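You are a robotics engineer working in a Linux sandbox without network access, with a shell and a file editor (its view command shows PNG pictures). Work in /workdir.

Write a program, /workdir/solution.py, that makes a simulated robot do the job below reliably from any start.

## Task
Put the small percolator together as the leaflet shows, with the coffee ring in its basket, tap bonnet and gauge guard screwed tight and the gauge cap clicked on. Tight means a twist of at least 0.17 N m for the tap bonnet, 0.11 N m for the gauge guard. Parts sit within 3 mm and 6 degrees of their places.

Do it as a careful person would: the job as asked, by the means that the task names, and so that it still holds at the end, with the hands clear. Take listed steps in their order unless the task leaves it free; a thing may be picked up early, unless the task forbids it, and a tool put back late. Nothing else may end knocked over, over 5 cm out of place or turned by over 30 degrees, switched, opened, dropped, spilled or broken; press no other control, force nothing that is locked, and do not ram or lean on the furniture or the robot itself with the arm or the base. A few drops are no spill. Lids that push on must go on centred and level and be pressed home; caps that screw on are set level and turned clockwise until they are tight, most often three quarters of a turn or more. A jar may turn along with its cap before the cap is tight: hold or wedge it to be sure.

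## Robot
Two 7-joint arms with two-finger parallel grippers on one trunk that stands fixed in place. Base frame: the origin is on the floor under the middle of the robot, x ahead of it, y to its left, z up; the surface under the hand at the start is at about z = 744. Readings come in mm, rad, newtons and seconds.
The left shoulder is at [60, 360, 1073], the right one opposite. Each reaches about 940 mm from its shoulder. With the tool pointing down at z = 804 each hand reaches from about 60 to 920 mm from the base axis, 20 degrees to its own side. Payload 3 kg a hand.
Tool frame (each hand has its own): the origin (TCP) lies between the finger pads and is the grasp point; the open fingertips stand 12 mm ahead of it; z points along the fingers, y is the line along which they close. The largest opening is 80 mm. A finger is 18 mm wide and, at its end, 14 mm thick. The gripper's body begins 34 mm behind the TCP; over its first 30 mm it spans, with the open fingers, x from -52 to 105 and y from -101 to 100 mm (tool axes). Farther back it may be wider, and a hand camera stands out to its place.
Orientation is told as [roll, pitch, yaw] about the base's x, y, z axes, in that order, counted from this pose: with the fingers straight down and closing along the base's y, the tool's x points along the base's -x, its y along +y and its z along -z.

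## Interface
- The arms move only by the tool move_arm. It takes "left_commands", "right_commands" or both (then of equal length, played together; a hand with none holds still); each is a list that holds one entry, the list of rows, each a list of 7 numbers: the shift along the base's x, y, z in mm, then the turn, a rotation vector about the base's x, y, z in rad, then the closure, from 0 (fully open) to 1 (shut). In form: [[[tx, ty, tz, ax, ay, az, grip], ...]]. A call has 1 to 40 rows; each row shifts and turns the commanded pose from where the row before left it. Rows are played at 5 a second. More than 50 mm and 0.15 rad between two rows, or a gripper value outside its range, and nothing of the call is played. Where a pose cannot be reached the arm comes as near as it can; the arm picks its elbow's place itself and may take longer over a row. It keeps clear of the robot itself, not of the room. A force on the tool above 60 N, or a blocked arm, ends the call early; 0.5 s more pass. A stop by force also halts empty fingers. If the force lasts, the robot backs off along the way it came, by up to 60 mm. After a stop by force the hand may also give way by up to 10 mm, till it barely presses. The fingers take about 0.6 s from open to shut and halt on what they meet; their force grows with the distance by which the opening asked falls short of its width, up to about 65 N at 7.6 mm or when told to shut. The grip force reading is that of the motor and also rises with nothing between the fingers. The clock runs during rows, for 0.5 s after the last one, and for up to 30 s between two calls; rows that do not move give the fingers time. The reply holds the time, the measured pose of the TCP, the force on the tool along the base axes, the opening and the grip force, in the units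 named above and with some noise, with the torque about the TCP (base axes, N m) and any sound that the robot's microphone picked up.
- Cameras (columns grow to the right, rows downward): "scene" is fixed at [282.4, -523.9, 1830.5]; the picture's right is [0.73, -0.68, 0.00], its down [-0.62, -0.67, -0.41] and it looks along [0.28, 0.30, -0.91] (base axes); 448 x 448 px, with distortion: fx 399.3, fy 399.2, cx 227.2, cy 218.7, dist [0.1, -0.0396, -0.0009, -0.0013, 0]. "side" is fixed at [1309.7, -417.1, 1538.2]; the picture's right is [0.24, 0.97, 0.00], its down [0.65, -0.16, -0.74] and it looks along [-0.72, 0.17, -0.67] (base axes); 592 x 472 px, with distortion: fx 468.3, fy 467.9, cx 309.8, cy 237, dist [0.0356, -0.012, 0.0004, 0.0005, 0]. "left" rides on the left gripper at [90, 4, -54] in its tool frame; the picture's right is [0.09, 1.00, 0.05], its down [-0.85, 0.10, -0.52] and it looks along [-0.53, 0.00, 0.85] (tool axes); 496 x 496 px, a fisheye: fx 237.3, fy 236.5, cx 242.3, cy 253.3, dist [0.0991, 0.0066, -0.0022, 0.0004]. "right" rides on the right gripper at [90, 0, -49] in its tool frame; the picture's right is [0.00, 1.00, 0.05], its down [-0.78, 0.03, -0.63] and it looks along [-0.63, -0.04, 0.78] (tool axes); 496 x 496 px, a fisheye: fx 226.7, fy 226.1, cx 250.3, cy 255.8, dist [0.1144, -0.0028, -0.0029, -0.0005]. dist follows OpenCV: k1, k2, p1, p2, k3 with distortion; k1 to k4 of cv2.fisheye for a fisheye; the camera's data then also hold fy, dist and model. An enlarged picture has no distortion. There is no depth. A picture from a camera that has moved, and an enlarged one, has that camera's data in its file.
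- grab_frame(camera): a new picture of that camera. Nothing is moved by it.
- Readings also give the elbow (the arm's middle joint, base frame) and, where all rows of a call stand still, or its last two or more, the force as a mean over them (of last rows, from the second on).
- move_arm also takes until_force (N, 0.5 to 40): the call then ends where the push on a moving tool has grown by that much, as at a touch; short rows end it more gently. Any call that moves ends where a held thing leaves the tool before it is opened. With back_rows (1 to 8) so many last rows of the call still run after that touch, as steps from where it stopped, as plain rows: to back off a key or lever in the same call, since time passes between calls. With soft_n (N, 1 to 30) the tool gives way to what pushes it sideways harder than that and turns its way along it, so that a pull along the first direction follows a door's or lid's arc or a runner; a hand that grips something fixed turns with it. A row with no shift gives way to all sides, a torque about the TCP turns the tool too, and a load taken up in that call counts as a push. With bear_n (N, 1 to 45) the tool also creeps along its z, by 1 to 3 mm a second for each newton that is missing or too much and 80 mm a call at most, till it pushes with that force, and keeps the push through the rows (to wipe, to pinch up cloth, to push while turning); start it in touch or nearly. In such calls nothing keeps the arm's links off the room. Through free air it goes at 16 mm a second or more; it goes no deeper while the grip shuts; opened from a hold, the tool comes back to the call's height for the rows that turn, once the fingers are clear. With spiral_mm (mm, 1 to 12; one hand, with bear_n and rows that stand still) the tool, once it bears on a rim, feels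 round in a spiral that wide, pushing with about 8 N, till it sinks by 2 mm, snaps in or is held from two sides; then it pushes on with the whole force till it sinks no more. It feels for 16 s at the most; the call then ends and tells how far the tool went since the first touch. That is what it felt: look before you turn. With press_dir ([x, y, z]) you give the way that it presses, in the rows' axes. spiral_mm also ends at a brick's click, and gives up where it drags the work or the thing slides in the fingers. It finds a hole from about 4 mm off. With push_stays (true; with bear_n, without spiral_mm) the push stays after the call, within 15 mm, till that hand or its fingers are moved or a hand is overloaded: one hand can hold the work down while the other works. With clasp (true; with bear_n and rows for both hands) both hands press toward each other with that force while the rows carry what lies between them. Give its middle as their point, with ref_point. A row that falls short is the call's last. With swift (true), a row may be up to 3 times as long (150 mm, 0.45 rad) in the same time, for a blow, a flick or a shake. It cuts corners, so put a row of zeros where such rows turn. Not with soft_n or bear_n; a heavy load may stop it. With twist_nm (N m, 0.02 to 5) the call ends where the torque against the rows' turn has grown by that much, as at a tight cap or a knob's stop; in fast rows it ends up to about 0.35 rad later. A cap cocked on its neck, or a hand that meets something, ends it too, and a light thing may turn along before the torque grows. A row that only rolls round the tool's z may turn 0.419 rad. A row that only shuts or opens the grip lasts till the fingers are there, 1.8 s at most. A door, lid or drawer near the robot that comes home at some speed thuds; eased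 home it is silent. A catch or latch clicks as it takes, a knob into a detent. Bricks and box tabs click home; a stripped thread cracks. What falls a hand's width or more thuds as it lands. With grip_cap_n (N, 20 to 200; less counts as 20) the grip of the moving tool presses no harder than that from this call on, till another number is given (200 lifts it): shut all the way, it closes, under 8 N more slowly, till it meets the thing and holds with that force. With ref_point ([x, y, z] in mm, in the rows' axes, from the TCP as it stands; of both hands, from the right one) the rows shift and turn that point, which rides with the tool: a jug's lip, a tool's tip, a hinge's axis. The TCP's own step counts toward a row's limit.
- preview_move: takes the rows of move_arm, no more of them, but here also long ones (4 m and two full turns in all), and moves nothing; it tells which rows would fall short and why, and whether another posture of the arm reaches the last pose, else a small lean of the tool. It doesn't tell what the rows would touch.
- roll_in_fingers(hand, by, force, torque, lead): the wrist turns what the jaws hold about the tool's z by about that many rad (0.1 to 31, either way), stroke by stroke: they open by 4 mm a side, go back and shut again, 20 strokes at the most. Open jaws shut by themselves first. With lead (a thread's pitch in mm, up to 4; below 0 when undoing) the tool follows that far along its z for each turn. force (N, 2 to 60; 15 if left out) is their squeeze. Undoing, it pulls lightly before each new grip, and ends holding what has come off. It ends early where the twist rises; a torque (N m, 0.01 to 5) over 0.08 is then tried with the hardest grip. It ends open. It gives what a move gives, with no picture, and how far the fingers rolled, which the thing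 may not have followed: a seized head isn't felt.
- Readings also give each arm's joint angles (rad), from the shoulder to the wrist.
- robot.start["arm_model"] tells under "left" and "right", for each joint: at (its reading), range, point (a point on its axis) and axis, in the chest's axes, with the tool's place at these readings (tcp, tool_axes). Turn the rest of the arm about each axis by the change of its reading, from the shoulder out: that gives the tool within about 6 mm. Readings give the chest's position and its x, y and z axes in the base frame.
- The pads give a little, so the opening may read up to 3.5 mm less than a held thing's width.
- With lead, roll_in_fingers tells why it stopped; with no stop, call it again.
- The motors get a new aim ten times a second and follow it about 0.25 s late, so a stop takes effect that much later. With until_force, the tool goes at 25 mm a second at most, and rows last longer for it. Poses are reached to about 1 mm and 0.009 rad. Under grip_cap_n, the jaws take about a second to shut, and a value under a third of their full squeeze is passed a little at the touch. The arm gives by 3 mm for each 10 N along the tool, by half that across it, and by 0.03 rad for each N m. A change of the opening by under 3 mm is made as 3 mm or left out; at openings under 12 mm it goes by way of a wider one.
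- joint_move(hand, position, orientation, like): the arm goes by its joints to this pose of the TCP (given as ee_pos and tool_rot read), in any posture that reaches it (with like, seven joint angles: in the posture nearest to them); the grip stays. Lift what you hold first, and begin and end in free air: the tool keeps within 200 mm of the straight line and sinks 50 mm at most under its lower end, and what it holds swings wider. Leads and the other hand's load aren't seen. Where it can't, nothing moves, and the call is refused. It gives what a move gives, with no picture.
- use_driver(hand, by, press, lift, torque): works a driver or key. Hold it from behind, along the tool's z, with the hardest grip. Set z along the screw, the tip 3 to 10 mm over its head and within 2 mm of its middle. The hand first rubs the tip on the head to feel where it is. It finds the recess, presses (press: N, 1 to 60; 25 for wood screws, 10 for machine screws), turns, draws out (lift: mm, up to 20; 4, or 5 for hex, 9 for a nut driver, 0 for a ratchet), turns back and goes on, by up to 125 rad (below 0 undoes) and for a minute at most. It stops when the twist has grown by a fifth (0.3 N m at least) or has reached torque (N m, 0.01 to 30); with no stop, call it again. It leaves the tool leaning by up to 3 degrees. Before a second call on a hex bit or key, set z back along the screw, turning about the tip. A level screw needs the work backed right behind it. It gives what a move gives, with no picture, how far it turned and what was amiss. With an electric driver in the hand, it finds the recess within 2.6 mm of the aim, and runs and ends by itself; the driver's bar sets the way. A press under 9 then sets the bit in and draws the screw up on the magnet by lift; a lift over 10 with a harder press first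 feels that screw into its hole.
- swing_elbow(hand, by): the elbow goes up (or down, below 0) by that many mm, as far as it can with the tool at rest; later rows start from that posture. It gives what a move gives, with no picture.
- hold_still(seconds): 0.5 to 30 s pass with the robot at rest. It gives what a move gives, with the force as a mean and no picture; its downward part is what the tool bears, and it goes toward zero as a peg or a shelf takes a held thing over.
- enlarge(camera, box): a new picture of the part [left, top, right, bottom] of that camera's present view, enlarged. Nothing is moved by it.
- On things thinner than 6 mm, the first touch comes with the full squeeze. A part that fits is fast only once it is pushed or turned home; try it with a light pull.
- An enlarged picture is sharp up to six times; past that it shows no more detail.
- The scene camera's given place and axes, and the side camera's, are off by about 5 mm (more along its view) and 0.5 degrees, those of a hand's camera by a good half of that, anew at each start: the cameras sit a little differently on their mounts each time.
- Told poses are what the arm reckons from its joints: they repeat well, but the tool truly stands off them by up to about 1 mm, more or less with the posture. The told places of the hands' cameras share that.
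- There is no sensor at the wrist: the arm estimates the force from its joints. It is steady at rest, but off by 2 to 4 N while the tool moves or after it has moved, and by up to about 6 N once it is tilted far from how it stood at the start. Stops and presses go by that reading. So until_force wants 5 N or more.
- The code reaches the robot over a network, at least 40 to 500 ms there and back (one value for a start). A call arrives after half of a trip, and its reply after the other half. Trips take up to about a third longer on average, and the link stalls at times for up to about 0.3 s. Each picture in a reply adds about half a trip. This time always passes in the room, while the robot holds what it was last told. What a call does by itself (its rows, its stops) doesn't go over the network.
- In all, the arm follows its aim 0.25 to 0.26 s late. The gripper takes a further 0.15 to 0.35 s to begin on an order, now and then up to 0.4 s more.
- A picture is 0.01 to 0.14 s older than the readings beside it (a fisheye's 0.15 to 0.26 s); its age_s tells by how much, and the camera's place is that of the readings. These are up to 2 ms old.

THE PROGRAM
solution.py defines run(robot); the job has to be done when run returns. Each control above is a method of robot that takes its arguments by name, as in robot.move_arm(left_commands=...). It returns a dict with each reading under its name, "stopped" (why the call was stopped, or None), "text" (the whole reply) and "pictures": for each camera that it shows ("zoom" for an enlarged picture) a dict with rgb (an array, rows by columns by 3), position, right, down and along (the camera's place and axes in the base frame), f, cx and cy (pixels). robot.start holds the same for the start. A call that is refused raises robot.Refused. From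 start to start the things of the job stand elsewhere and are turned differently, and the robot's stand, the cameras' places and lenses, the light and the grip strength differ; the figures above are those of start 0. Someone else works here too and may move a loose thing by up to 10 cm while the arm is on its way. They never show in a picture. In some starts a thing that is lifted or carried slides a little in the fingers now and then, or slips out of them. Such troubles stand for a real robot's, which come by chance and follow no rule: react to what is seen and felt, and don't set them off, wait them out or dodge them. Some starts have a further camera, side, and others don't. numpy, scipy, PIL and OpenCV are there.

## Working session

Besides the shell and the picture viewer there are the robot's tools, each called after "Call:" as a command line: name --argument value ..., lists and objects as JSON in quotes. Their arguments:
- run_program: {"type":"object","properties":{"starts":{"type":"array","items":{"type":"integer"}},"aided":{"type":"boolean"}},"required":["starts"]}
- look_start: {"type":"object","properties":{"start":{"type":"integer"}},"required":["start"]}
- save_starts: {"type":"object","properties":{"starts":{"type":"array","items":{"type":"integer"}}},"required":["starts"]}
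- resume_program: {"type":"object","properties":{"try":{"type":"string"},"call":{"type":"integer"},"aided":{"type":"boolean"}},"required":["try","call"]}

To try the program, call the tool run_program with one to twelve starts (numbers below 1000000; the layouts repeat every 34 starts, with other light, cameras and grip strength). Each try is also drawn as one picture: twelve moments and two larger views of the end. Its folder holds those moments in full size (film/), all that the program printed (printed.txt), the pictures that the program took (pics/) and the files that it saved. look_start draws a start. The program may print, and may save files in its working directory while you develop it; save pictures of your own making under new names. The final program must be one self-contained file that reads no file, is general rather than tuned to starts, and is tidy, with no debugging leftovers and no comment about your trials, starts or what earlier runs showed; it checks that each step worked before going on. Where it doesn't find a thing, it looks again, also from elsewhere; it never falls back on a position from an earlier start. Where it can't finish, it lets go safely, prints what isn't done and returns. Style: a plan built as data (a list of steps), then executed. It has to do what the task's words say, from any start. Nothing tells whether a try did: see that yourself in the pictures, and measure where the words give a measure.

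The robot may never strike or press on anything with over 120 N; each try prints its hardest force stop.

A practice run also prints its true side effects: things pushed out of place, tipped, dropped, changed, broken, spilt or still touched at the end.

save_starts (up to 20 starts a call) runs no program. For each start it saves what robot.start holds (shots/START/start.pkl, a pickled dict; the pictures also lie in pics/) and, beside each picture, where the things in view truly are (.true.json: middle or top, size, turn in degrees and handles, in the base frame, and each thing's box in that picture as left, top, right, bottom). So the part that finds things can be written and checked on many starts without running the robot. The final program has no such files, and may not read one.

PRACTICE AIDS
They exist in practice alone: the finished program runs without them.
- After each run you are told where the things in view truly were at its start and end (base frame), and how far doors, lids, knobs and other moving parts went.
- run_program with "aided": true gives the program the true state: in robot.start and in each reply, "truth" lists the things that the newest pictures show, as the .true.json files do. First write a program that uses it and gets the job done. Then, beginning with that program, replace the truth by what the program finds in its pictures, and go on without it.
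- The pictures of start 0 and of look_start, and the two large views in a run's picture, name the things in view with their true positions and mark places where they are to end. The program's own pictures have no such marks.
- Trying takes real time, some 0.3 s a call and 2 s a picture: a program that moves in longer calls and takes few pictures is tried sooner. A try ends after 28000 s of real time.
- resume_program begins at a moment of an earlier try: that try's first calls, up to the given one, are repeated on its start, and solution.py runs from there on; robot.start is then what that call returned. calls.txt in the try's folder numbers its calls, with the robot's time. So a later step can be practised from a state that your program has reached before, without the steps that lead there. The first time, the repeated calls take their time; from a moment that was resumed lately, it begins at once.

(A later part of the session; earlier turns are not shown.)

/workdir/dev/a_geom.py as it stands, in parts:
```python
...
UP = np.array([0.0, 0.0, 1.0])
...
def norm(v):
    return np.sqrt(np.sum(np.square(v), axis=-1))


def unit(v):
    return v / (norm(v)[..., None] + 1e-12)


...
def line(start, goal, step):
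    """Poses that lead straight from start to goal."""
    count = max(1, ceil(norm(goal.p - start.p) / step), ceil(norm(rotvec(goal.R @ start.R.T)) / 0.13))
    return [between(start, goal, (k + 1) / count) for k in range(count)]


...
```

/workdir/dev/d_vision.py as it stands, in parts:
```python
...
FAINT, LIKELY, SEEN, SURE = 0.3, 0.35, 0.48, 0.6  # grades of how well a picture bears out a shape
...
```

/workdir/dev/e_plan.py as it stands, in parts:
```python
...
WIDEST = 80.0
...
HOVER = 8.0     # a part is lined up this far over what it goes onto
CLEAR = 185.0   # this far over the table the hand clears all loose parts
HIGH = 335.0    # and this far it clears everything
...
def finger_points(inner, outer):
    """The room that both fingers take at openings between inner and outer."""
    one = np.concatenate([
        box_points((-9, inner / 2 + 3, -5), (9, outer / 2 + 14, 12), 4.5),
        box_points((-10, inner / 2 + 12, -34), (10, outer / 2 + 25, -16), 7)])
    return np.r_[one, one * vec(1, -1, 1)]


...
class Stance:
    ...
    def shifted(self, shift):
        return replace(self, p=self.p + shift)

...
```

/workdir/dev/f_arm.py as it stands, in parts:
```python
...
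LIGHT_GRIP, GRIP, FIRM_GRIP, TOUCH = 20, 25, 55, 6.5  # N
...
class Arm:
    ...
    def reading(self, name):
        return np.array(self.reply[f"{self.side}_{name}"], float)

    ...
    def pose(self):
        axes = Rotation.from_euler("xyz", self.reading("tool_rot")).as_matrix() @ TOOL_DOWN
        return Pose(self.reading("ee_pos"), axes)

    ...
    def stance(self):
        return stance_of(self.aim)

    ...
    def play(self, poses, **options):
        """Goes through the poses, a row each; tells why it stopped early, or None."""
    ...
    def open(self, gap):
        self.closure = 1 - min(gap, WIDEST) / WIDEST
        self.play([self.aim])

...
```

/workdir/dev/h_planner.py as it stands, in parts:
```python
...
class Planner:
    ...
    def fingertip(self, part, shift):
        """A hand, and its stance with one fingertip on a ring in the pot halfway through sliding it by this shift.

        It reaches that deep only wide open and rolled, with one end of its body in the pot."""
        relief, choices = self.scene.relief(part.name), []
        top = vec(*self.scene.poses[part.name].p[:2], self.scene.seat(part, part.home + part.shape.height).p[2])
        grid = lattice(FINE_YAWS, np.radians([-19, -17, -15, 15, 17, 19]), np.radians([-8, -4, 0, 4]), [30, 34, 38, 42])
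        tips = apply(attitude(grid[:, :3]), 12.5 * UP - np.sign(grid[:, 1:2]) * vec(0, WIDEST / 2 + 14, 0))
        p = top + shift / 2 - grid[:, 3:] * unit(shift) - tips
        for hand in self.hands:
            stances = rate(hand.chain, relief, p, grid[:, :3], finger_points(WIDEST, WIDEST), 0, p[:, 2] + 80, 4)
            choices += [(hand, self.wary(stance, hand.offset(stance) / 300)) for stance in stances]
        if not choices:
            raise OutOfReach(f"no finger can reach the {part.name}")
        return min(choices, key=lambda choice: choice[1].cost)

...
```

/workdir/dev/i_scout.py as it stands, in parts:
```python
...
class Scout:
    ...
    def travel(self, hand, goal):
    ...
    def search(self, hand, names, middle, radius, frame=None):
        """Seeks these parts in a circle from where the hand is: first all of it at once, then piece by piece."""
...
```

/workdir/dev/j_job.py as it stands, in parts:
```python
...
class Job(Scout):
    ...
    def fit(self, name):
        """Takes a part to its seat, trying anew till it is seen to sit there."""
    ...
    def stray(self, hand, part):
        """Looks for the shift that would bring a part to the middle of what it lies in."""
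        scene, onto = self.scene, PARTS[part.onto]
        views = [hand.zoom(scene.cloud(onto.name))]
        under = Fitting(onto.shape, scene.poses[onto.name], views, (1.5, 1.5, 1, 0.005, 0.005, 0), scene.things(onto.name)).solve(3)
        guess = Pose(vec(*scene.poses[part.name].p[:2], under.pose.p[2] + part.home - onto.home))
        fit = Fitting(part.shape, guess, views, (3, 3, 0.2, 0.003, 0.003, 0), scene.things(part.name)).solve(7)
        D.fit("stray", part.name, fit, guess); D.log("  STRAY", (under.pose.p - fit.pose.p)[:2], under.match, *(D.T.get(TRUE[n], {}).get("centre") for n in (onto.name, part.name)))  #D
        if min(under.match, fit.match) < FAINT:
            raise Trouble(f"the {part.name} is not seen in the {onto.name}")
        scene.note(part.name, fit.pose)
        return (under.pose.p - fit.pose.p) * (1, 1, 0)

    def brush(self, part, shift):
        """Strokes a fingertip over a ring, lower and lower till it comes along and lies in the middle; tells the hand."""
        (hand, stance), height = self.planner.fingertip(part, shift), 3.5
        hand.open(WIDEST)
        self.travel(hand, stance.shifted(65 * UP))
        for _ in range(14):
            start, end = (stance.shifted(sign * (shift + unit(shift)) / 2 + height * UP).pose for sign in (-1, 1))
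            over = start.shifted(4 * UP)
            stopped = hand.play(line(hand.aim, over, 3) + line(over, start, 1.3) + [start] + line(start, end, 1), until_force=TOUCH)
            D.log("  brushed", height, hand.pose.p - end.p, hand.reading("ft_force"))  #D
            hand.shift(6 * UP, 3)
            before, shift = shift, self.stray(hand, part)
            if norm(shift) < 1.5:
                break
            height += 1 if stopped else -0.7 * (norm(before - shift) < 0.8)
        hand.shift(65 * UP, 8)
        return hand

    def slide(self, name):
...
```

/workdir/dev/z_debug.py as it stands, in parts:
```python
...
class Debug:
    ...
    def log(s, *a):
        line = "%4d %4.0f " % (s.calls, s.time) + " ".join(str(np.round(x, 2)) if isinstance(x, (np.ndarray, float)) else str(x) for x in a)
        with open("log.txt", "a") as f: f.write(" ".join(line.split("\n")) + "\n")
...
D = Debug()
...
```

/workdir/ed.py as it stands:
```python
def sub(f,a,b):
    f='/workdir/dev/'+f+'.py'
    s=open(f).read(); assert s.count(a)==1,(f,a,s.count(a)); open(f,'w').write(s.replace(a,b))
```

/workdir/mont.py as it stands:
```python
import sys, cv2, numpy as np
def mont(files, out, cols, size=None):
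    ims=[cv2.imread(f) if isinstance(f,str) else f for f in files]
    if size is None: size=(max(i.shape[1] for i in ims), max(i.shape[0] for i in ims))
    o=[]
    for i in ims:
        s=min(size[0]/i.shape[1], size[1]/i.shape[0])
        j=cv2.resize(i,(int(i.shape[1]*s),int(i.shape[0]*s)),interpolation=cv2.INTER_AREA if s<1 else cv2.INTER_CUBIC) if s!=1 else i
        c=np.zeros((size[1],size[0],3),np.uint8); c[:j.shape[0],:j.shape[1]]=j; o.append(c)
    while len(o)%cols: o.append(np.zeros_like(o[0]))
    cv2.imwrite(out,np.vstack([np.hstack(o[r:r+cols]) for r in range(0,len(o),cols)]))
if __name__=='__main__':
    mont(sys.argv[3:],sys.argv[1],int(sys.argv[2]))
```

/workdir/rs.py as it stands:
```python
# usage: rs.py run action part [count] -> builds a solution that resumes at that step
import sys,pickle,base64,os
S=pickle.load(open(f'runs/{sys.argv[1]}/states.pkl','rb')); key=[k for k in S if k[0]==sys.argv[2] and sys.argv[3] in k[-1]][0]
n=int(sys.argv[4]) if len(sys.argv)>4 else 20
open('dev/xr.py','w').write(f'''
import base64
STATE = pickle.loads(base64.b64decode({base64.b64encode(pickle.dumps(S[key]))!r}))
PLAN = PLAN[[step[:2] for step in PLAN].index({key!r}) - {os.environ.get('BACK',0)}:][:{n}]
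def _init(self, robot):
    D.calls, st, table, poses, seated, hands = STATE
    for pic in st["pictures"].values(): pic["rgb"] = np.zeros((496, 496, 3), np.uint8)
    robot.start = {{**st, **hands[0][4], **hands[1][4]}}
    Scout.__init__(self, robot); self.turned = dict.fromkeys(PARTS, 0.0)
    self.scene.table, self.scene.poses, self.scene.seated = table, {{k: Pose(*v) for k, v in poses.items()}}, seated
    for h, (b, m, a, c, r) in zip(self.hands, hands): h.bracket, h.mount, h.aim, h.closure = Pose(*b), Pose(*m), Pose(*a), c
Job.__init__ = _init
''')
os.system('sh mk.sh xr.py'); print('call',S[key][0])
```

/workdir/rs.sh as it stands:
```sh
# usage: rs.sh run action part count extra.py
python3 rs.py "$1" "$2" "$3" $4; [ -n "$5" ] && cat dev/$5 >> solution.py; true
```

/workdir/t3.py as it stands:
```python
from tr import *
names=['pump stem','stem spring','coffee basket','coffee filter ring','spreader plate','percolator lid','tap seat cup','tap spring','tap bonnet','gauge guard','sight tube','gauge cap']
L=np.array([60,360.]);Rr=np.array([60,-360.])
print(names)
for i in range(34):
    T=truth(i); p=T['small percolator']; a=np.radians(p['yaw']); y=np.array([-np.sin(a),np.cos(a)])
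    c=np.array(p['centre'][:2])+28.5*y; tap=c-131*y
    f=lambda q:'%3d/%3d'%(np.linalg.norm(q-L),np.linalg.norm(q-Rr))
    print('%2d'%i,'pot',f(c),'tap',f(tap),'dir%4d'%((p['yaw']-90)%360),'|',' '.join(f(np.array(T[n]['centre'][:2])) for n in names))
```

```bash
cd /workdir; awk '/STEP fit stem spring/,0' runs/074_start159/log.txt | grep -v "refine\|suspect\|examine\|tray" | cut -c1-190 | head -42; echo; for r in 156 2027; do awk '/STEP slide/,/STEP fit spreader/' runs/074_start$r/log.txt | grep "STRAY\|brushed\|travel\|TROUBLE\|>" | cut -c1-130 | head -40; done
```

```text
  54   74 STEP fit stem spring
  54   74  plan right direct [75.  0.  8.] [75. -0.  8.] 11.22
  55   79   travel right [586.37 106.33 932.36] [75.  0.  8.]
  58   85   travel right [586.37 106.33 827.36] [75.  0.  8.]
  63   87  plan right direct [75.  0.  8.] [75. -0.  8.] 8.84
  65   95     at stem spring m 0.71 s 0.93 d [ 0. -0.  0.] lean 0.0 err [-0.1  0.4  0.6] #46
  66   98   shut gap 18.2 miss [ 0.19  0.06 -0.  ]
  67   98     held stem spring m 0.66 s 0.91 d [-0.1 -0.1 -0. ] lean 0.3 err [0.  0.8 0.5] #47
  68  100   travel right [ 669.93 -308.87 1030.46] [75.  0.  8.]
  70  105    > move_arm stopped in row 18 (right hand): the held thing left the tool; the commanded pose is now the measured one heard: thud
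  70  105   TROUBLE the right arm was held up on its way (stopped in row 18 (right hand): the held thing left the tool; the commanded pose is now the measured one)
  72  108 FIND stem spring [ 669.  -309.4 1030.7] 180.0
  72  108   travel right [ 669.06 -292.19  982.36] [75.  0.  0.]
  75  110   travel right [ 561.63 -276.08 1082.36] [-15.   0.   0.]
  88  116   travel right [ 635.07 -165.78  982.36] [-75.   0.   0.]
  90  128   travel right [ 697.49 -398.72 1112.36] [-75.   0.   0.]
  98  133   travel right [ 640.05 -184.35 1112.36] [-75.   0.   0.]
 106  138     perched stem spring m 0.74 s 1.00 d [0. 0. 0.] lean 3.7 err [-0.4  1.7 -2.4] #53
 106  138   TROUBLE neither hand can bring the stem spring to its place
 106  138 FIND stem spring [ 649.37 -265.81  805.79] 180.0
 106  138   travel right [ 657.93 -280.75  982.36] [-75.   0.   0.]
 109  151   travel right [ 539.72 -290.64 1082.36] [15.  0.  0.]
 127  157   travel right [ 660.43 -324.1   982.36] [105.   0.   0.]
 130  173   travel right [ 620.88 -176.5  1112.36] [105.   0.   0.]
 138  177   travel right [ 678.32 -390.87 1112.36] [105.   0.   0.]
 146  182     perched stem spring m 0.56 s 1.00 d [0. 0. 0.] lean 0.5 err [ 0.4 -0.  -2. ] #65
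 146  182   TROUBLE neither hand can bring the stem spring to its place
 146  182 FIND stem spring [ 650.35 -268.07  806.18] 180.0
 146  182   travel right [ 621.86 -178.75  982.36] [105.   0.   0.]
 151  195   travel right [ 675.17 -377.71 1082.36] [105.   0.   0.]
 166  200   travel right [ 542.93 -369.26  982.36] [45.  0.  0.]
 171  214   travel right [ 713.45 -198.74 1112.36] [45.  0.  0.]
 179  219   travel right [ 556.52 -355.67 1112.36] [45.  0.  0.]
 187  224     perched stem spring m 0.75 s 0.84 d [0. 0. 0.] lean 1.3 err [-0.2  0.1 -4.7] #78
 187  224   TROUBLE neither hand can bring the stem spring to its place
 187  224 FIND stem spring [ 649.9  -267.74  803.53] 180.0
 187  224   travel right [ 713.01 -198.41  982.36] [45.  0.  0.]
 194  238   travel right [ 567.36 -344.06 1082.36] [45.  0.  0.]
 207  244   travel right [ 508.56 -225.31  982.36] [-15.   0.   0.]
 210  257   travel right [ 741.49 -287.73 1112.36] [-15.   0.   0.]
 218  262   travel right [ 527.12 -230.29 1112.36] [-15.   0.   0.]
 226  268     perched stem spring m 0.72 s 1.00 d [0. 0. 0.] lean 0.3 err [-0.6  0.4  0.8] #89

 167  300   STRAY [1.82 1.55] 0.7 [674.0, -201.0, 912.0] [672.0, -203.0, 900.0]
 168  307   travel right [ 598.08 -209.97  999.97] [70. 15.  0.]
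 171  317   brushed 3.5 [-0.77 -0.92 -0.47] [-0.2 -1.   0.8]
 173  319   STRAY [-0.5  -1.62] 0.74 [674.0, -201.0, 912.0] [672.0, -203.0, 900.0]
 174  322   brushed 3.5 [-0.18 -0.24 -0.97] [1.6 0.9 0.5]
 176  324   STRAY [-1.13 -2.22] 0.7 [674.0, -201.0, 912.0] [672.0, -203.0, 900.0]
 177  328   brushed 3.5 [ 0.01 -0.67  0.03] [ 1.1  0.8 -0.6]
 179  329   STRAY [-1.21 -2.49] 0.7 [674.0, -201.0, 912.0] [672.0, -203.0, 900.0]
 180  334   brushed 2.8 [-0.46  0.07  0.03] [ 1.3 -0.1  1. ]
 182  335   STRAY [-1.02 -2.57] 0.72 [674.0, -201.0, 912.0] [672.0, -203.0, 900.0]
 183  339   brushed 2.1 [ 0.31 -0.38 -0.07] [1.5 1.1 0.5]
 185  340   STRAY [-0.46 -2.71] 0.68 [674.0, -201.0, 912.0] [672.0, -203.0, 900.0]
 186  345   brushed 1.4 [-0.27  0.02 -0.57] [0.7 1.1 0.3]
 188  346   STRAY [-0.49 -2.7 ] 0.68 [674.0, -201.0, 912.0] [672.0, -203.0, 900.0]
 189  350   brushed 0.7 [0.25 0.42 0.13] [1.4 0.3 0.5]
 191  351   STRAY [-0.66 -2.69] 0.67 [674.0, -201.0, 912.0] [672.0, -203.0, 900.0]
 192  356   brushed -0.0 [ 0.36  0.21 -0.37] [1.9 0.3 0.6]
 194  357   STRAY [-0.53 -2.45] 0.65 [674.0, -201.0, 912.0] [671.0, -203.0, 900.0]
 195  361   brushed -0.7 [ 0.28 -0.51  0.43] [0.3 0.  1. ]
 197  363   STRAY [ 1.91 -2.43] 0.66 [674.0, -201.0, 912.0] [672.0, -203.0, 900.0]
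 198  366   travel right [ 693.81 -120.27 1075.55] [75.  0.  0.]
 201  370   STRAY [1.82 2.55] 0.63 [674.0, -201.0, 912.0] [672.0, -203.0, 900.0]
 202  374   travel right [ 687.38 -264.8   999.97] [ 40. -15.   0.]
 205  384   brushed 3.5 [-1.19 -0.68 -0.47] [-0.9 -0.8  0.9]
 207  386   STRAY [-4.99 -3.65] 0.63 [674.0, -201.0, 912.0] [672.0, -203.0, 900.0]
 208  390   brushed 3.5 [-0.49  0.72 -0.27] [ 1.7 -1.2  2. ]
 210  392   STRAY [-5.2  -4.05] 0.67 [674.0, -201.0, 912.0] [672.0, -203.0, 900.0]
 211  397   brushed 2.8 [ 0.01 -0.06  0.23] [2.3 1.2 0.6]
 213  398   STRAY [-5.66 -4.45] 0.67 [674.0, -201.0, 912.0] [672.0, -203.0, 900.0]
 214  404   brushed 2.1 [ 0.04 -0.26  0.33] [0.5 0.9 1.6]
 216  405   STRAY [-5.77 -4.82] 0.68 [674.0, -201.0, 912.0] [672.0, -203.0, 900.0]
 217  411   brushed 1.4 [ 0.79 -0.06  0.43] [ 0.9  1.5 -0.1]
 219  412   STRAY [-5.87 -4.86] 0.68 [674.0, -201.0, 912.0] [672.0, -203.0, 900.0]
 220  417   brushed 0.7 [ 1.04  0.25 -0.07] [ 1.1 -0.4  1. ]
 222  418   STRAY [-6.13 -4.96] 0.67 [674.0, -201.0, 912.0] [672.0, -203.0, 900.0]
 223  424   brushed -0.0 [ 0.57 -0.2  -0.17] [-0.1  1.2  2.2]
 225  425   STRAY [-5.5  -4.99] 0.66 [674.0, -201.0, 912.0] [671.0, -203.0, 900.0]
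 226  431   brushed -0.7 [-0.26  0.14  0.13] [ 0.7 -0.4  1.5]
 228  432   STRAY [-5.11 -5.34] 0.62 [673.0, -201.0, 912.0] [671.0, -203.0, 900.0]
 229  438   brushed -1.4 [ 0.42 -0.07  0.23] [1.  1.5 1.1]
 163  206   STRAY [2.98 0.08] 0.74 [686.0, -135.0, 905.0] [683.0, -135.0, 893.0]
 164  210   travel right [623.   -96.23 992.58] [35. 15.  0.]
 166  219   brushed 3.5 [ 0.01  0.08 -0.78] [-1.1 -1.1 -1. ]
 168  220   STRAY [ 0.74 -0.62] 0.73 [686.0, -135.0, 905.0] [683.0, -135.0, 893.0]
 170  222   STRAY [ 2.32 -0.12] 0.7 [686.0, -135.0, 905.0] [683.0, -135.0, 893.0]
 171  225   travel right [626.73 -88.83 992.58] [25. 15.  0.]
 173  233   brushed 3.5 [-0.09  0.61 -0.68] [-0.2 -0.8 -1.3]
 175  234   STRAY [ 0.93 -0.87] 0.71 [686.0, -135.0, 905.0] [683.0, -135.0, 893.0]
 177  237   STRAY [2.27 0.01] 0.69 [686.0, -135.0, 905.0] [683.0, -135.0, 893.0]
```

```bash
cd /workdir && grep -n " stray " runs/074_start156/log.txt | cut -c1-140 | sed -n '1,3p;10,14p'; grep " stray " runs/074_start2027/log.txt | cut -c1-140; awk '/STEP slide/,/STEP fit spreader/' runs/074_start156/log.txt | grep "STRAY\|brushed\|travel\|TROUBLE\|>" | cut -c1-110 | tail -n +41 | awk 'NR%4<2' | head -50; grep -h "left the tool" runs/0[3-7]*/log.txt | grep -c ">"
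```

```text
153: 167  300     stray coffee ring m 0.70 s 0.94 d [-0.1  0.  -0.1] lean 0.0 err [ 0.1  0.1 -0.8] #94
157: 173  319     stray coffee ring m 0.65 s 0.15 d [1.6 2.3 0. ] lean 0.0 err [ 1.7  2.4 -0.3] #95
160: 176  324     stray coffee ring m 0.64 s 0.13 d [0.7 0.6 0. ] lean 0.0 err [ 2.4  3.  -0.3] #96
181: 197  363     stray coffee ring m 0.00 s 0.00 d [-2.4 -0.1  0. ] lean 0.1 err [-0.6  3.2 -0.3] #103
184: 201  370     stray coffee ring m 0.53 s 1.00 d [-1.3 -4.5 -0.1] lean 0.0 err [ 0.5 -1.2 -0.8] #104
188: 207  386     stray coffee ring m 0.55 s 0.22 d [6.1 6.3 0. ] lean 0.0 err [ 6.6  5.1 -0.6] #105
191: 210  392     stray coffee ring m 0.55 s 0.19 d [0.2 0.1 0. ] lean 0.0 err [ 6.7  5.2 -0.4] #106
194: 213  398     stray coffee ring m 0.57 s 0.16 d [0.3 0.3 0. ] lean 0.0 err [ 7.   5.5 -0.4] #107
 163  206     stray coffee ring m 0.60 s 0.94 d [ 0.2 -0.1 -0.1] lean 0.0 err [ 0.6 -0.5 -0.4] #96
 168  220     stray coffee ring m 0.67 s 0.16 d [3.2 0.7 0. ] lean 0.0 err [ 3.8  0.3 -0.8] #97
 170  222     stray coffee ring m 0.69 s 0.64 d [-2.6 -0.3 -0. ] lean 0.0 err [ 1.2 -0.  -0.7] #98
 175  234     stray coffee ring m 0.53 s 0.12 d [2.6 0.9 0. ] lean 0.0 err [ 3.8  0.9 -0.7] #99
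 177  237     stray coffee ring m 0.68 s 0.63 d [-2.5 -1.2 -0. ] lean 0.0 err [ 1.2 -0.3 -0.4] #100
 231  439   STRAY [-1.65  3.04] 0.64 [673.0, -201.0, 912.0] [670.0, -203.0, 900.0]
 235  448   travel right [ 652.23 -275.09  999.97] [ 10. -15.   0.]
 237  458   brushed 3.5 [-0.1  -0.79 -0.37] [-0.8 -1.5  1.5]
 242  466   travel right [ 653.24 -276.14  999.97] [ 10. -15.   0.]
 244  475   brushed 3.5 [-0.62 -0.46 -1.07] [-1.5 -0.2  0.1]
45
```

```bash
cd /workdir && export OMP_NUM_THREADS=1 OPENBLAS_NUM_THREADS=1; COLS=3 SIZE=380 CROP=400 python3 dbg.py 074_start156:94,95,103,104,105,107 2>&1 | tail -3; cat > sl.py <<'EOF'
import glob, re
rows = []
for f in sorted(glob.glob("runs/0*/log.txt")):
    n = int(f[5:8])
    if n in (56, 58) or n < 20: continue
    L = open(f).read().split("\n")
    if not any("STEP survey" in l for l in L): continue
    step, shut, count = "", None, 0
    for k, l in enumerate(L):
        if " STEP " in l: step = l.split("STEP")[1]
        if "shut gap" in l: shut = (int(l.split()[0]), int(l.split()[1])); count += 1
        if ">" in l and "left the tool" in l and shut:
            rows.append("%s%s grip#%d +%d calls +%d s row %s %s" % (f[5:-8], step, count, int(l.split()[0]) - shut[0], int(l.split()[1]) - shut[1], re.search(r"row (\d+)", l) and re.search(r"row (\d+)", l).group(1), "thud" * ("thud" in l)))
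print("\n".join(rows))
EOF
python3 sl.py; ls -d runs/0[2-7]* | wc -l
```

```text
    views, fits = pickle.load(open(run + "/debug.pkl", "rb"))
                              ~~~~^^^^^^^^^^^^^^^^^^^^^^^^^^
FileNotFoundError: [Errno 2] No such file or directory: '074_start156:94,95,103,104,105,107/debug.pkl'
032_start39 fit basket grip#3 +3 calls +4 s row 5 
032_start39 fit coffee ring grip#5 +2 calls +1 s row 4 
032_start39 fit coffee ring grip#6 +2 calls +1 s row 4 
032_start39 fit coffee ring grip#7 +2 calls +2 s row 4 
032_start39 fit coffee ring grip#8 +2 calls +2 s row 4 
032_start39 fit coffee ring grip#9 +2 calls +1 s row 3 
032_start39 fit coffee ring grip#11 +2 calls +2 s row 4 
032_start39 fit coffee ring grip#12 +2 calls +2 s row 4 
032_start39 fit coffee ring grip#13 +2 calls +1 s row 3 
032_start39 fit coffee ring grip#14 +2 calls +1 s row 3 
035_start10 fit gauge cap grip#14 +2 calls +3 s row 4 
035_start25 fit bonnet grip#11 +3 calls +4 s row 5 
035_start93 fit spreader plate grip#6 +3 calls +4 s row 5 
035_start93 fit spreader plate grip#7 +3 calls +4 s row 6 thud
042_start35 fit gauge guard grip#10 +3 calls +3 s row 1 
042_start40 fit bonnet grip#9 +2 calls +3 s row 4 
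042_start50 fit lid grip#6 +3 calls +3 s row 4 
042_start66 fit spreader plate grip#5 +3 calls +4 s row 4 
047_start102 fit lid grip#6 +3 calls +4 s row 4 
048_start111 fit pump stem grip#1 +2 calls +2 s row 4 
048_start111 fit pump stem grip#2 +3 calls +3 s row 5 thud
048_start114 fit basket grip#3 +2 calls +2 s row 4 
051_start114 fit coffee ring grip#4 +2 calls +2 s row 4 
054_start119 fit basket grip#3 +2 calls +2 s row 4 
054_start119 fit basket grip#4 +3 calls +4 s row 4 
055_start116 fit pump stem grip#1 +4 calls +10 s row 14 thud
057_start134 fit spreader plate grip#5 +2 calls +3 s row 4 
057_start134 fit gauge guard grip#11 +2 calls +2 s row 4 
059_start143 fit pump stem grip#1 +2 calls +2 s row 4 
074_start159 fit stem spring grip#2 +4 calls +7 s row 18 thud
074_start162 fit gauge cap grip#12 +3 calls +3 s row 1 
177
```

View /workdir/v/dbg.png

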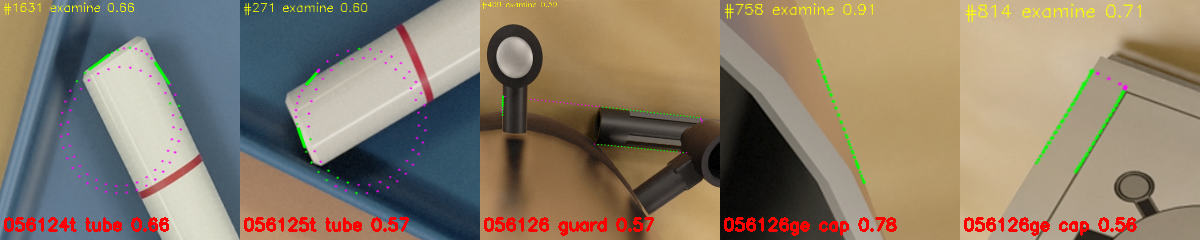

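```bash
cd /workdir; tail -22 dbg.py | cut -c1-200; head -12 dbg.py | cut -c1-160; head -5 tr.py; grep -l "import tr\b\|from tr " *.py
```

```text
        s.views,s.fits=load(s.d+'/debug.pkl')
        num=lambda g:int(os.path.basename(g).split('_')[0])
        s.files=sorted([g for g in glob.glob(s.d+'/pics/*.png') if num(g)],key=num)
    def view(s,i,extra=()):
        meta,mount,gap,tool,tr,n=s.views[i]
        f=s.files[n-1]
        v=View({**meta,'rgb':cv2.imread(f)[:,:,::-1].copy()},P(mount),[(hand_shape(gap),P(tool))]+[(SHAPES[a],P(b)) for a,b in extra])
        v.tool,v.gap,v.truth=P(tool),gap,world_of(tr) if tr else {}
        return v
    def fitting(s,k):
        tag,name,(guess,vs,doubt,things,about,reach),pose,match=s.fits[k]
        return Fitting(SHAPES[name],P(guess),[s.view(i,e) for i,e in vs],doubt,[(SHAPES[a],P(b)) for a,b in things],P(about)),reach,P(pose)
    def pic(s,k,crop=25,pose=None,which=-1,bare=False):
        F,reach,p=s.fitting(k); v=F.views[which]
        im=draw(v,[] if bare else [(F.shape,pose or p)],1,F.things,crop).copy()
        cv2.putText(im,f'#{k} {s.fits[k][0]} {s.fits[k][4]:.2f}',(3,14),0,.5,(0,255,255),1); return im
if __name__=='__main__':
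    ims=[]; crop=int(os.environ.get('CROP',40)); size=int(os.environ.get('SIZE',330))
    for a in sys.argv[1:]:
        d,ks=a.split(':'); r=Run(d)
        ims+=[r.pic(int(k.rstrip('b')),crop,bare=k.endswith('b')) for k in ks.split(',')]
    mont(ims,'v/dbg.png',min(len(ims),int(os.environ.get('COLS',4))),(size,size))
from lib import *
def P(f): return None if f is None else Pose(*f)
class Run:
    def __init__(s,d):
        s.d=d if d.startswith('runs') else glob.glob(f'runs/{d}')[0]
        s.views,s.fits=load(s.d+'/debug.pkl')
        num=lambda g:int(os.path.basename(g).split('_')[0])
        s.files=sorted([g for g in glob.glob(s.d+'/pics/*.png') if num(g)],key=num)
    def view(s,i,extra=()):
        meta,mount,gap,tool,tr,n=s.views[i]
        f=s.files[n-1]
        v=View({**meta,'rgb':cv2.imread(f)[:,:,::-1].copy()},P(mount),[(hand_shape(gap),P(tool))]+[(SHAPES[a],P(b)) for a,b in extra])
import pickle, sys
import numpy as np
for run in sys.argv[1:]:
    views, fits = pickle.load(open(run + "/debug.pkl", "rb"))
    last = None
lib.py
t1.py
t2.py
t3.py
```

```bash
cd /workdir && mv tr.py trk.py; cut -c1-220 lib.py; ls __pycache__ | head -30; grep -n "tr\b" t1.py t2.py t3.py | cut -c1-160 | head
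```

```text
import pickle,glob,time,sys,json,os
from mont import mont
from tr import truth
for f in os.environ.get('PARTS','a_geom b_kin c_shapes c_things c_parts d_vision d_hand e_plan g_scene h_planner').split():
    exec(compile(open(f'dev/{f}.py').read(),f'dev/{f}.py','exec'))
class _D:
    def __getattr__(s,n): return lambda *a,**k: None
D=_D()
np.set_printoptions(suppress=True,precision=2,linewidth=200)
def load(f): return pickle.load(open(f,'rb'))
TRUE = {"pump stem": "pump stem", "stem spring": "stem spring", "basket": "coffee basket", "coffee ring": "coffee filter ring",
        "spreader plate": "spreader plate", "lid": "percolator lid", "seat cup": "tap seat cup", "tap spring": "tap spring",
        "bonnet": "tap bonnet", "gauge guard": "gauge guard", "sight tube": "sight tube", "gauge cap": "gauge cap"}
def world_of(T):
    if isinstance(T,list): T={t['name']:t for t in T}
    W = {}
    for n, m in TRUE.items():
        if m in T:
            t = T[m]
            R = turn(rad(t["yaw"]) * UP) @ turn(vec(0, rad(t["tilt"]), 0))
            W[n] = Pose(vec(*t["centre"]) - R[:, 2] * t["size"][2] / 2, R)
    if "small percolator" in T:
        t = T["small percolator"]; a = rad(t["yaw"])
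        W["percolator"] = upright((t["centre"][0] - 28.5 * sin(a), t["centre"][1] + 28.5 * cos(a), t["foot_top_z"][0]), a - pi / 2)
    for n in ("basket tray", "lid tray"):
        if n in T:
            W[n] = upright((*T[n]["centre"][:2], T[n]["foot_top_z"][0]), rad(T[n]["yaw"]+90))
    if "percolator leaflet" in T:
        t = T["percolator leaflet"]; a = rad(t["yaw"] + 90)
        W["leaflet"] = upright(vec(*t["centre"][:2], t["foot_top_z"][0]) - 96 * level(a), a)
    return W
def draw(view,items,s=1,things=(),crop=None,gamma=.75):
    im=cv2.resize((255*(view.rgb[:,:,::-1]/255.)**gamma).astype(np.uint8),None,fx=s,fy=s,interpolation=cv2.INTER_CUBIC); U=[]
    for shape,pose in items:
        p,t,_=edges_in_sight(shape,pose,view,things)
        if not len(p): continue
        m=view.match(pose.out(p)[None],(t@pose.R.T)[None],.3*view.scale(pose.p))[0]
        for u,k in zip(view.project(pose.out(p)),m):
            cv2.circle(im,tuple(int(v) for v in np.rint(((u+.5)*s-.5)*8)),int(6*max(1,s*.7)),(0,255,0) if k>.35 else (255,0,255),-1,cv2.LINE_AA,3); U.append(u*s)
    if crop and U:
        U=np.array(U); c=(U.min(0)+U.max(0))/2; h=(U.max(0)-U.min(0)).max()/2+crop*s; a=np.maximum(c-h,0).astype(int); b=(c+h).astype(int); im=im[a[1]:b[1],a[0]:b[0]]
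    return im
def cont(view):
    return cv2.cvtColor((255*norm(view.contours)).astype(np.uint8),cv2.COLOR_GRAY2BGR)
def toolpose(st,h): return Pose(np.array(st[h+'_ee_pos'],float),Rotation.from_euler('xyz',st[h+'_tool_rot']).as_matrix()@TOOL_DOWN)
def survey(i):
    D=load(f'runs/010_start{i}/survey.pkl'); V={}
    for h in ('left','right'):
        m,q=find_mount([View(D[f'{h}_fin{s}'][0]) for s in (1,-1)],toolpose(D[h+'_0'][1],h),80.)
        for k,(c,st) in D.items():
            if k.startswith(h): V[k]=View(c,m,[(hand_shape(80.),toolpose(st,h))])
        V[h]=(m,q)
    return V
SURVEYS=[0,1,4,9,12,13,14,16,21,27,29,31]
def closeups():
    out=[]
    for i in (8,28,6,14):
        D=load(f'runs/015_start{i}/views.pkl'); M={}
        for h in ('left','right'):
            M[h],q=find_mount([View(D[f'{h}_fin{s}'][0]) for s in (1,-1)],toolpose(D[h+'_0'][1],h),80.)
        for k,(c,st,T,h) in D.items():
            if k.endswith(':z'):
                cov=[(hand_shape(80.),toolpose(st,h))]; f=D.get(k[:-1]+'f')
                out.append((i,k.split(':')[1],View(c,M[h],cov),f and View(f[0],M[h],cov),world_of(T)))
    return out
def others(W,*n): return [(SHAPES[k],p) for k,p in W.items() if k not in n]
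def spinfit(shape,pose,V,doubt,th,reach):
    d=list(doubt); 
    if shape.spins>1 and pose.lean<.5: d[5]=.5
    return max((Fitting(shape,pose@upright((0,0,0),k*2*pi/shape.spins),V,d,th).solve(reach) for k in range(shape.spins)),key=lambda f:f.match)
def world(n): return {k:Pose(*v) for k,v in load('worlds.pkl')[n].items()}
def topdown(sc,mark=None,half=260):
    m=sc.relief().maps[0]-sc.table; im=cv2.applyColorMap((np.sqrt(m.clip(0)/270)*255).clip(0,255).astype(np.uint8),cv2.COLORMAP_TURBO)
    c=((sc.poses[mark].p[:2]-Relief.CORNER)/2).astype(int); cv2.circle(im,(int(c[1]),int(c[0])),9,(255,255,255),1); h=half//2
    return im[c[0]-h:c[0]+h,c[1]-h:c[1]+h][::-1,::-1].copy()
solution.cpython-313.pyc
t1.py:1:from tr import *
t2.py:3:from tr import truth
t3.py:1:from tr import *
```

```bash
cd /workdir && sed -i '/^from tr import truth/d' lib.py; export OMP_NUM_THREADS=1 OPENBLAS_NUM_THREADS=1; COLS=3 SIZE=380 CROP=400 python3 dbg.py 074_start156:94,95,96,104,105,107 2>&1 | tail -3
```

```text
(no output)
```

View /workdir/v/dbg.png

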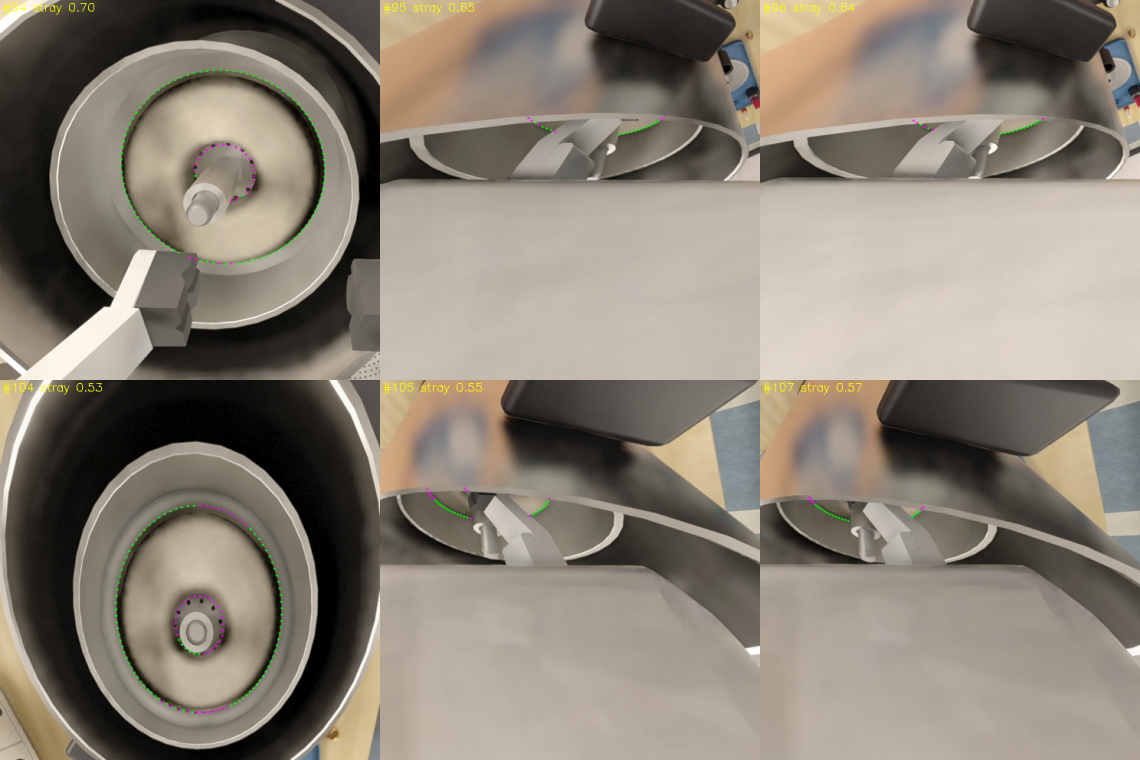

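```bash
cd /workdir && grep -h "brushed\|STRAY" runs/06[0-4]*/log.txt | cut -c1-110 | tail -24; python3 - <<'EOF'
from ed import sub
sub('j_job', '''        (hand, stance), height = self.planner.fingertip(part, shift), 3.5
        hand.open(WIDEST)
        self.travel(hand, stance.shifted(65 * UP))
        for _ in range(14):
            start, end = (stance.shifted(sign * (shift + unit(shift)) / 2 + height * UP).pose for sign in (-1, 1))
            over = start.shifted(4 * UP)
            stopped = hand.play(line(hand.aim, over, 3) + line(over, start, 1.3) + [start] + line(start, end, 1), until_force=TOUCH)
            D.log("  brushed", height, hand.pose.p - end.p, hand.reading("ft_force"))  #D
            hand.shift(6 * UP, 3)
            before, shift = shift, self.stray(hand, part)
            if norm(shift) < 1.5:
                break
            height += 1 if stopped else -0.7 * (norm(before - shift) < 0.8)
        hand.shift(65 * UP, 8)
        return hand
''', '''        (hand, stance), height = self.planner.fingertip(part, shift), 1.0
        hand.open(WIDEST)
        self.travel(hand, stance.shifted(PEEP * UP))
        for _ in range(10):
            start, end = (stance.shifted(sign * (shift + unit(shift)) / 2 + height * UP).pose for sign in (-1, 1))
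            over = start.shifted(4 * UP)
            stopped = hand.play(line(hand.aim, over, 5) + line(over, start, 1.3) + [start] + line(start, end, 1), until_force=TOUCH)
            D.log("  brushed", height, hand.pose.p - end.p, hand.reading("ft_force"))  #D
            hand.shift(PEEP * UP, 8)
            before, shift = shift, self.stray(hand, part)
            if norm(shift) < 1.4:
                break
            height += 1 if stopped else -0.8 * (norm(before - shift) < 1)
        return hand
''')
sub('j_job', "        if min(under.match, fit.match) < FAINT:\n", "        if min(under.match, fit.match) < FAINT or fit.sight < 0.5:\n")
sub('h_planner', "finger_points(WIDEST, WIDEST), 0, p[:, 2] + 80, 4)", "finger_points(WIDEST, WIDEST), 0, p[:, 2] + PEEP, 4)")
sub('e_plan', "CLEAR = 185.0 ", "PEEP = 120.0    # a hand in the pot rises by so much to look into it\nCLEAR = 185.0 ")
EOF
sh rs.sh 074_start156 slide "ring" 1
```

```text
 163    0   STRAY [-1.37  6.75] 0.72 [718.0, -349.0, 907.0] [720.0, -355.0, 895.0]
 166  241   brushed 3.5 [-1.27 -0.14 -0.37] [0.  1.3 0.9]
 168  242   STRAY [-1.3   6.82] 0.68 [718.0, -349.0, 907.0] [720.0, -355.0, 895.0]
 169  247   brushed 2.8 [-0.51  0.93  0.13] [-1.   1.3  0.6]
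 171  248   STRAY [-1.23  6.85] 0.69 [718.0, -349.0, 907.0] [720.0, -355.0, 895.0]
 172  252   brushed 2.1 [ 0.25 -0.09 -0.47] [0.2 1.5 1.6]
 174  253   STRAY [-1.2   6.93] 0.68 [718.0, -349.0, 907.0] [720.0, -355.0, 895.0]
 175  258   brushed 1.4 [0.13 0.37 0.13] [-0.1  0.5  1. ]
 177  259   STRAY [-1.19  7.01] 0.74 [718.0, -349.0, 907.0] [720.0, -355.0, 895.0]
 178  264   brushed 0.7 [-0.78 -0.27 -0.17] [-0.4 -0.1  1. ]
 180  265   STRAY [-1.26  6.98] 0.69 [718.0, -349.0, 907.0] [720.0, -355.0, 895.0]
 181  269   brushed -0.0 [-0.64  0.14  0.13] [-0.1  0.4  3.8]
 183  270   STRAY [-0.08  2.98] 0.71 [718.0, -349.0, 907.0] [718.0, -351.0, 895.0]
 184  274   brushed -0.0 [-0.7   0.83  0.53] [0.5 0.8 0.7]
 186  275   STRAY [0.03 2.91] 0.71 [718.0, -349.0, 907.0] [718.0, -351.0, 895.0]
 187  279   brushed -0.7 [-0.07 -0.23  0.53] [ 0.4 -0.5  2.2]
 189  280   STRAY [0.13 0.42] 0.69 [718.0, -348.0, 907.0] [718.0, -348.0, 895.0]
 191  283   STRAY [-0.26  0.26] 0.67 [718.0, -348.0, 907.0] [718.0, -348.0, 895.0]
2538 ../solution.py
call 166
```

```bash
cd /workdir && python3 - <<'EOF'
from ed import sub
sub('j_job', "self.planner.fingertip(part, shift), 1.0", "self.planner.fingertip(part, shift), 0.5")
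EOF
sh rs.sh 074_start156 slide "ring" 1; awk '/STEP fit stem spring/,0' runs/074_start161/log.txt | grep -v "refine\|suspect\|examine\|tray" | cut -c1-190 | head -14
```

```text
2538 ../solution.py
call 166
  68  115 STEP fit stem spring
  68  115  plan right RELAY [130. -10. -42.] [135. -10. -42.] 25.11
  69  135   travel right [ 864.24 -111.53  919.68] [130. -10. -42.]
  71  140  plan right RELAY [130. -10. -42.] [135. -10. -42.] 22.03
  71  140   travel right [ 864.24 -111.53  919.68] [130. -10. -42.]
  73  159   travel right [ 864.24 -111.53  814.68] [130. -10. -42.]
  78  161   TROUBLE neither hand can bring the stem spring to its place
  79  174 FIND stem spring [ 860.74 -169.93  734.4 ] 180.0
  79  174   travel right [ 796.68 -107.99  969.68] [135.   0.   0.]
  82  178   TROUBLE neither hand can bring the stem spring to its place
  83  188 FIND stem spring [ 861.06 -170.03  734.37] 180.0
  83  188   travel right [ 797.   -108.09  969.68] [135.   0.   0.]
  86  189   TROUBLE neither hand can bring the stem spring to its place
  87  200 FIND stem spring [ 860.79 -170.18  734.49] 180.0
```

Call:
resume_program --try "074_start156" --call 166 --aided true

```text
start 156: the program ran to its end; ended at 343 s after 13 calls; force stops 0; side effects: none; picture: runs/075_start156/film.png
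truly, at the start (base frame, mm): pump stem middle [767.0, 5.0, 818.0], turned 159.0 degrees; stem spring middle [704.0, 0.0, 751.0], turned 7.0 degrees; coffee basket middle [741.0, 160.0, 767.0], turned -171.0 degrees; coffee filter ring middle [591.0, -448.0, 752.0], turned 141.0 degrees; spreader plate middle [612.0, 49.0, 751.0], turned -66.0 degrees; percolator lid middle [676.0, -587.0, 766.0], turned 54.0 degrees; tap seat cup middle [597.0, 242.0, 758.0], turned 1.0 degrees; tap spring middle [522.0, -58.0, 746.0], turned -129.0 degrees; sight tube middle [693.0, -453.0, 806.0], turned 10.0 degrees; tap bonnet middle [555.0, 154.0, 771.0], turned 178.0 degrees; gauge guard middle [768.0, -447.0, 805.0], turned 48.0 degrees; gauge cap middle [520.0, -542.0, 755.0], turned -56.0 degrees; small percolator middle [656.0, -179.0, 851.0], turned -141.0 degrees; basket tray middle [673.0, 87.0, 745.0], turned -88.0 degrees; lid tray middle [647.0, -521.0, 751.0], turned -104.0 degrees
truly, at the end (base frame, mm): pump stem middle [673.0, -200.0, 876.0], turned 158.0 degrees; stem spring middle [674.0, -200.0, 880.0], turned 12.0 degrees; coffee basket middle [674.0, -200.0, 912.0], turned 158.0 degrees; coffee filter ring middle [674.0, -200.0, 900.0], turned 90.0 degrees; spreader plate middle [612.0, 49.0, 751.0], turned -66.0 degrees; percolator lid middle [676.0, -587.0, 766.0], turned 54.0 degrees; tap seat cup middle [597.0, 242.0, 758.0], turned 1.0 degrees; tap spring middle [522.0, -58.0, 746.0], turned -129.0 degrees; sight tube middle [693.0, -453.0, 806.0], turned 10.0 degrees; tap bonnet middle [555.0, 154.0, 771.0], turned 178.0 degrees; gauge guard middle [768.0, -447.0, 805.0], turned 48.0 degrees; gauge cap middle [520.0, -542.0, 755.0], turned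 -56.0 degrees
```

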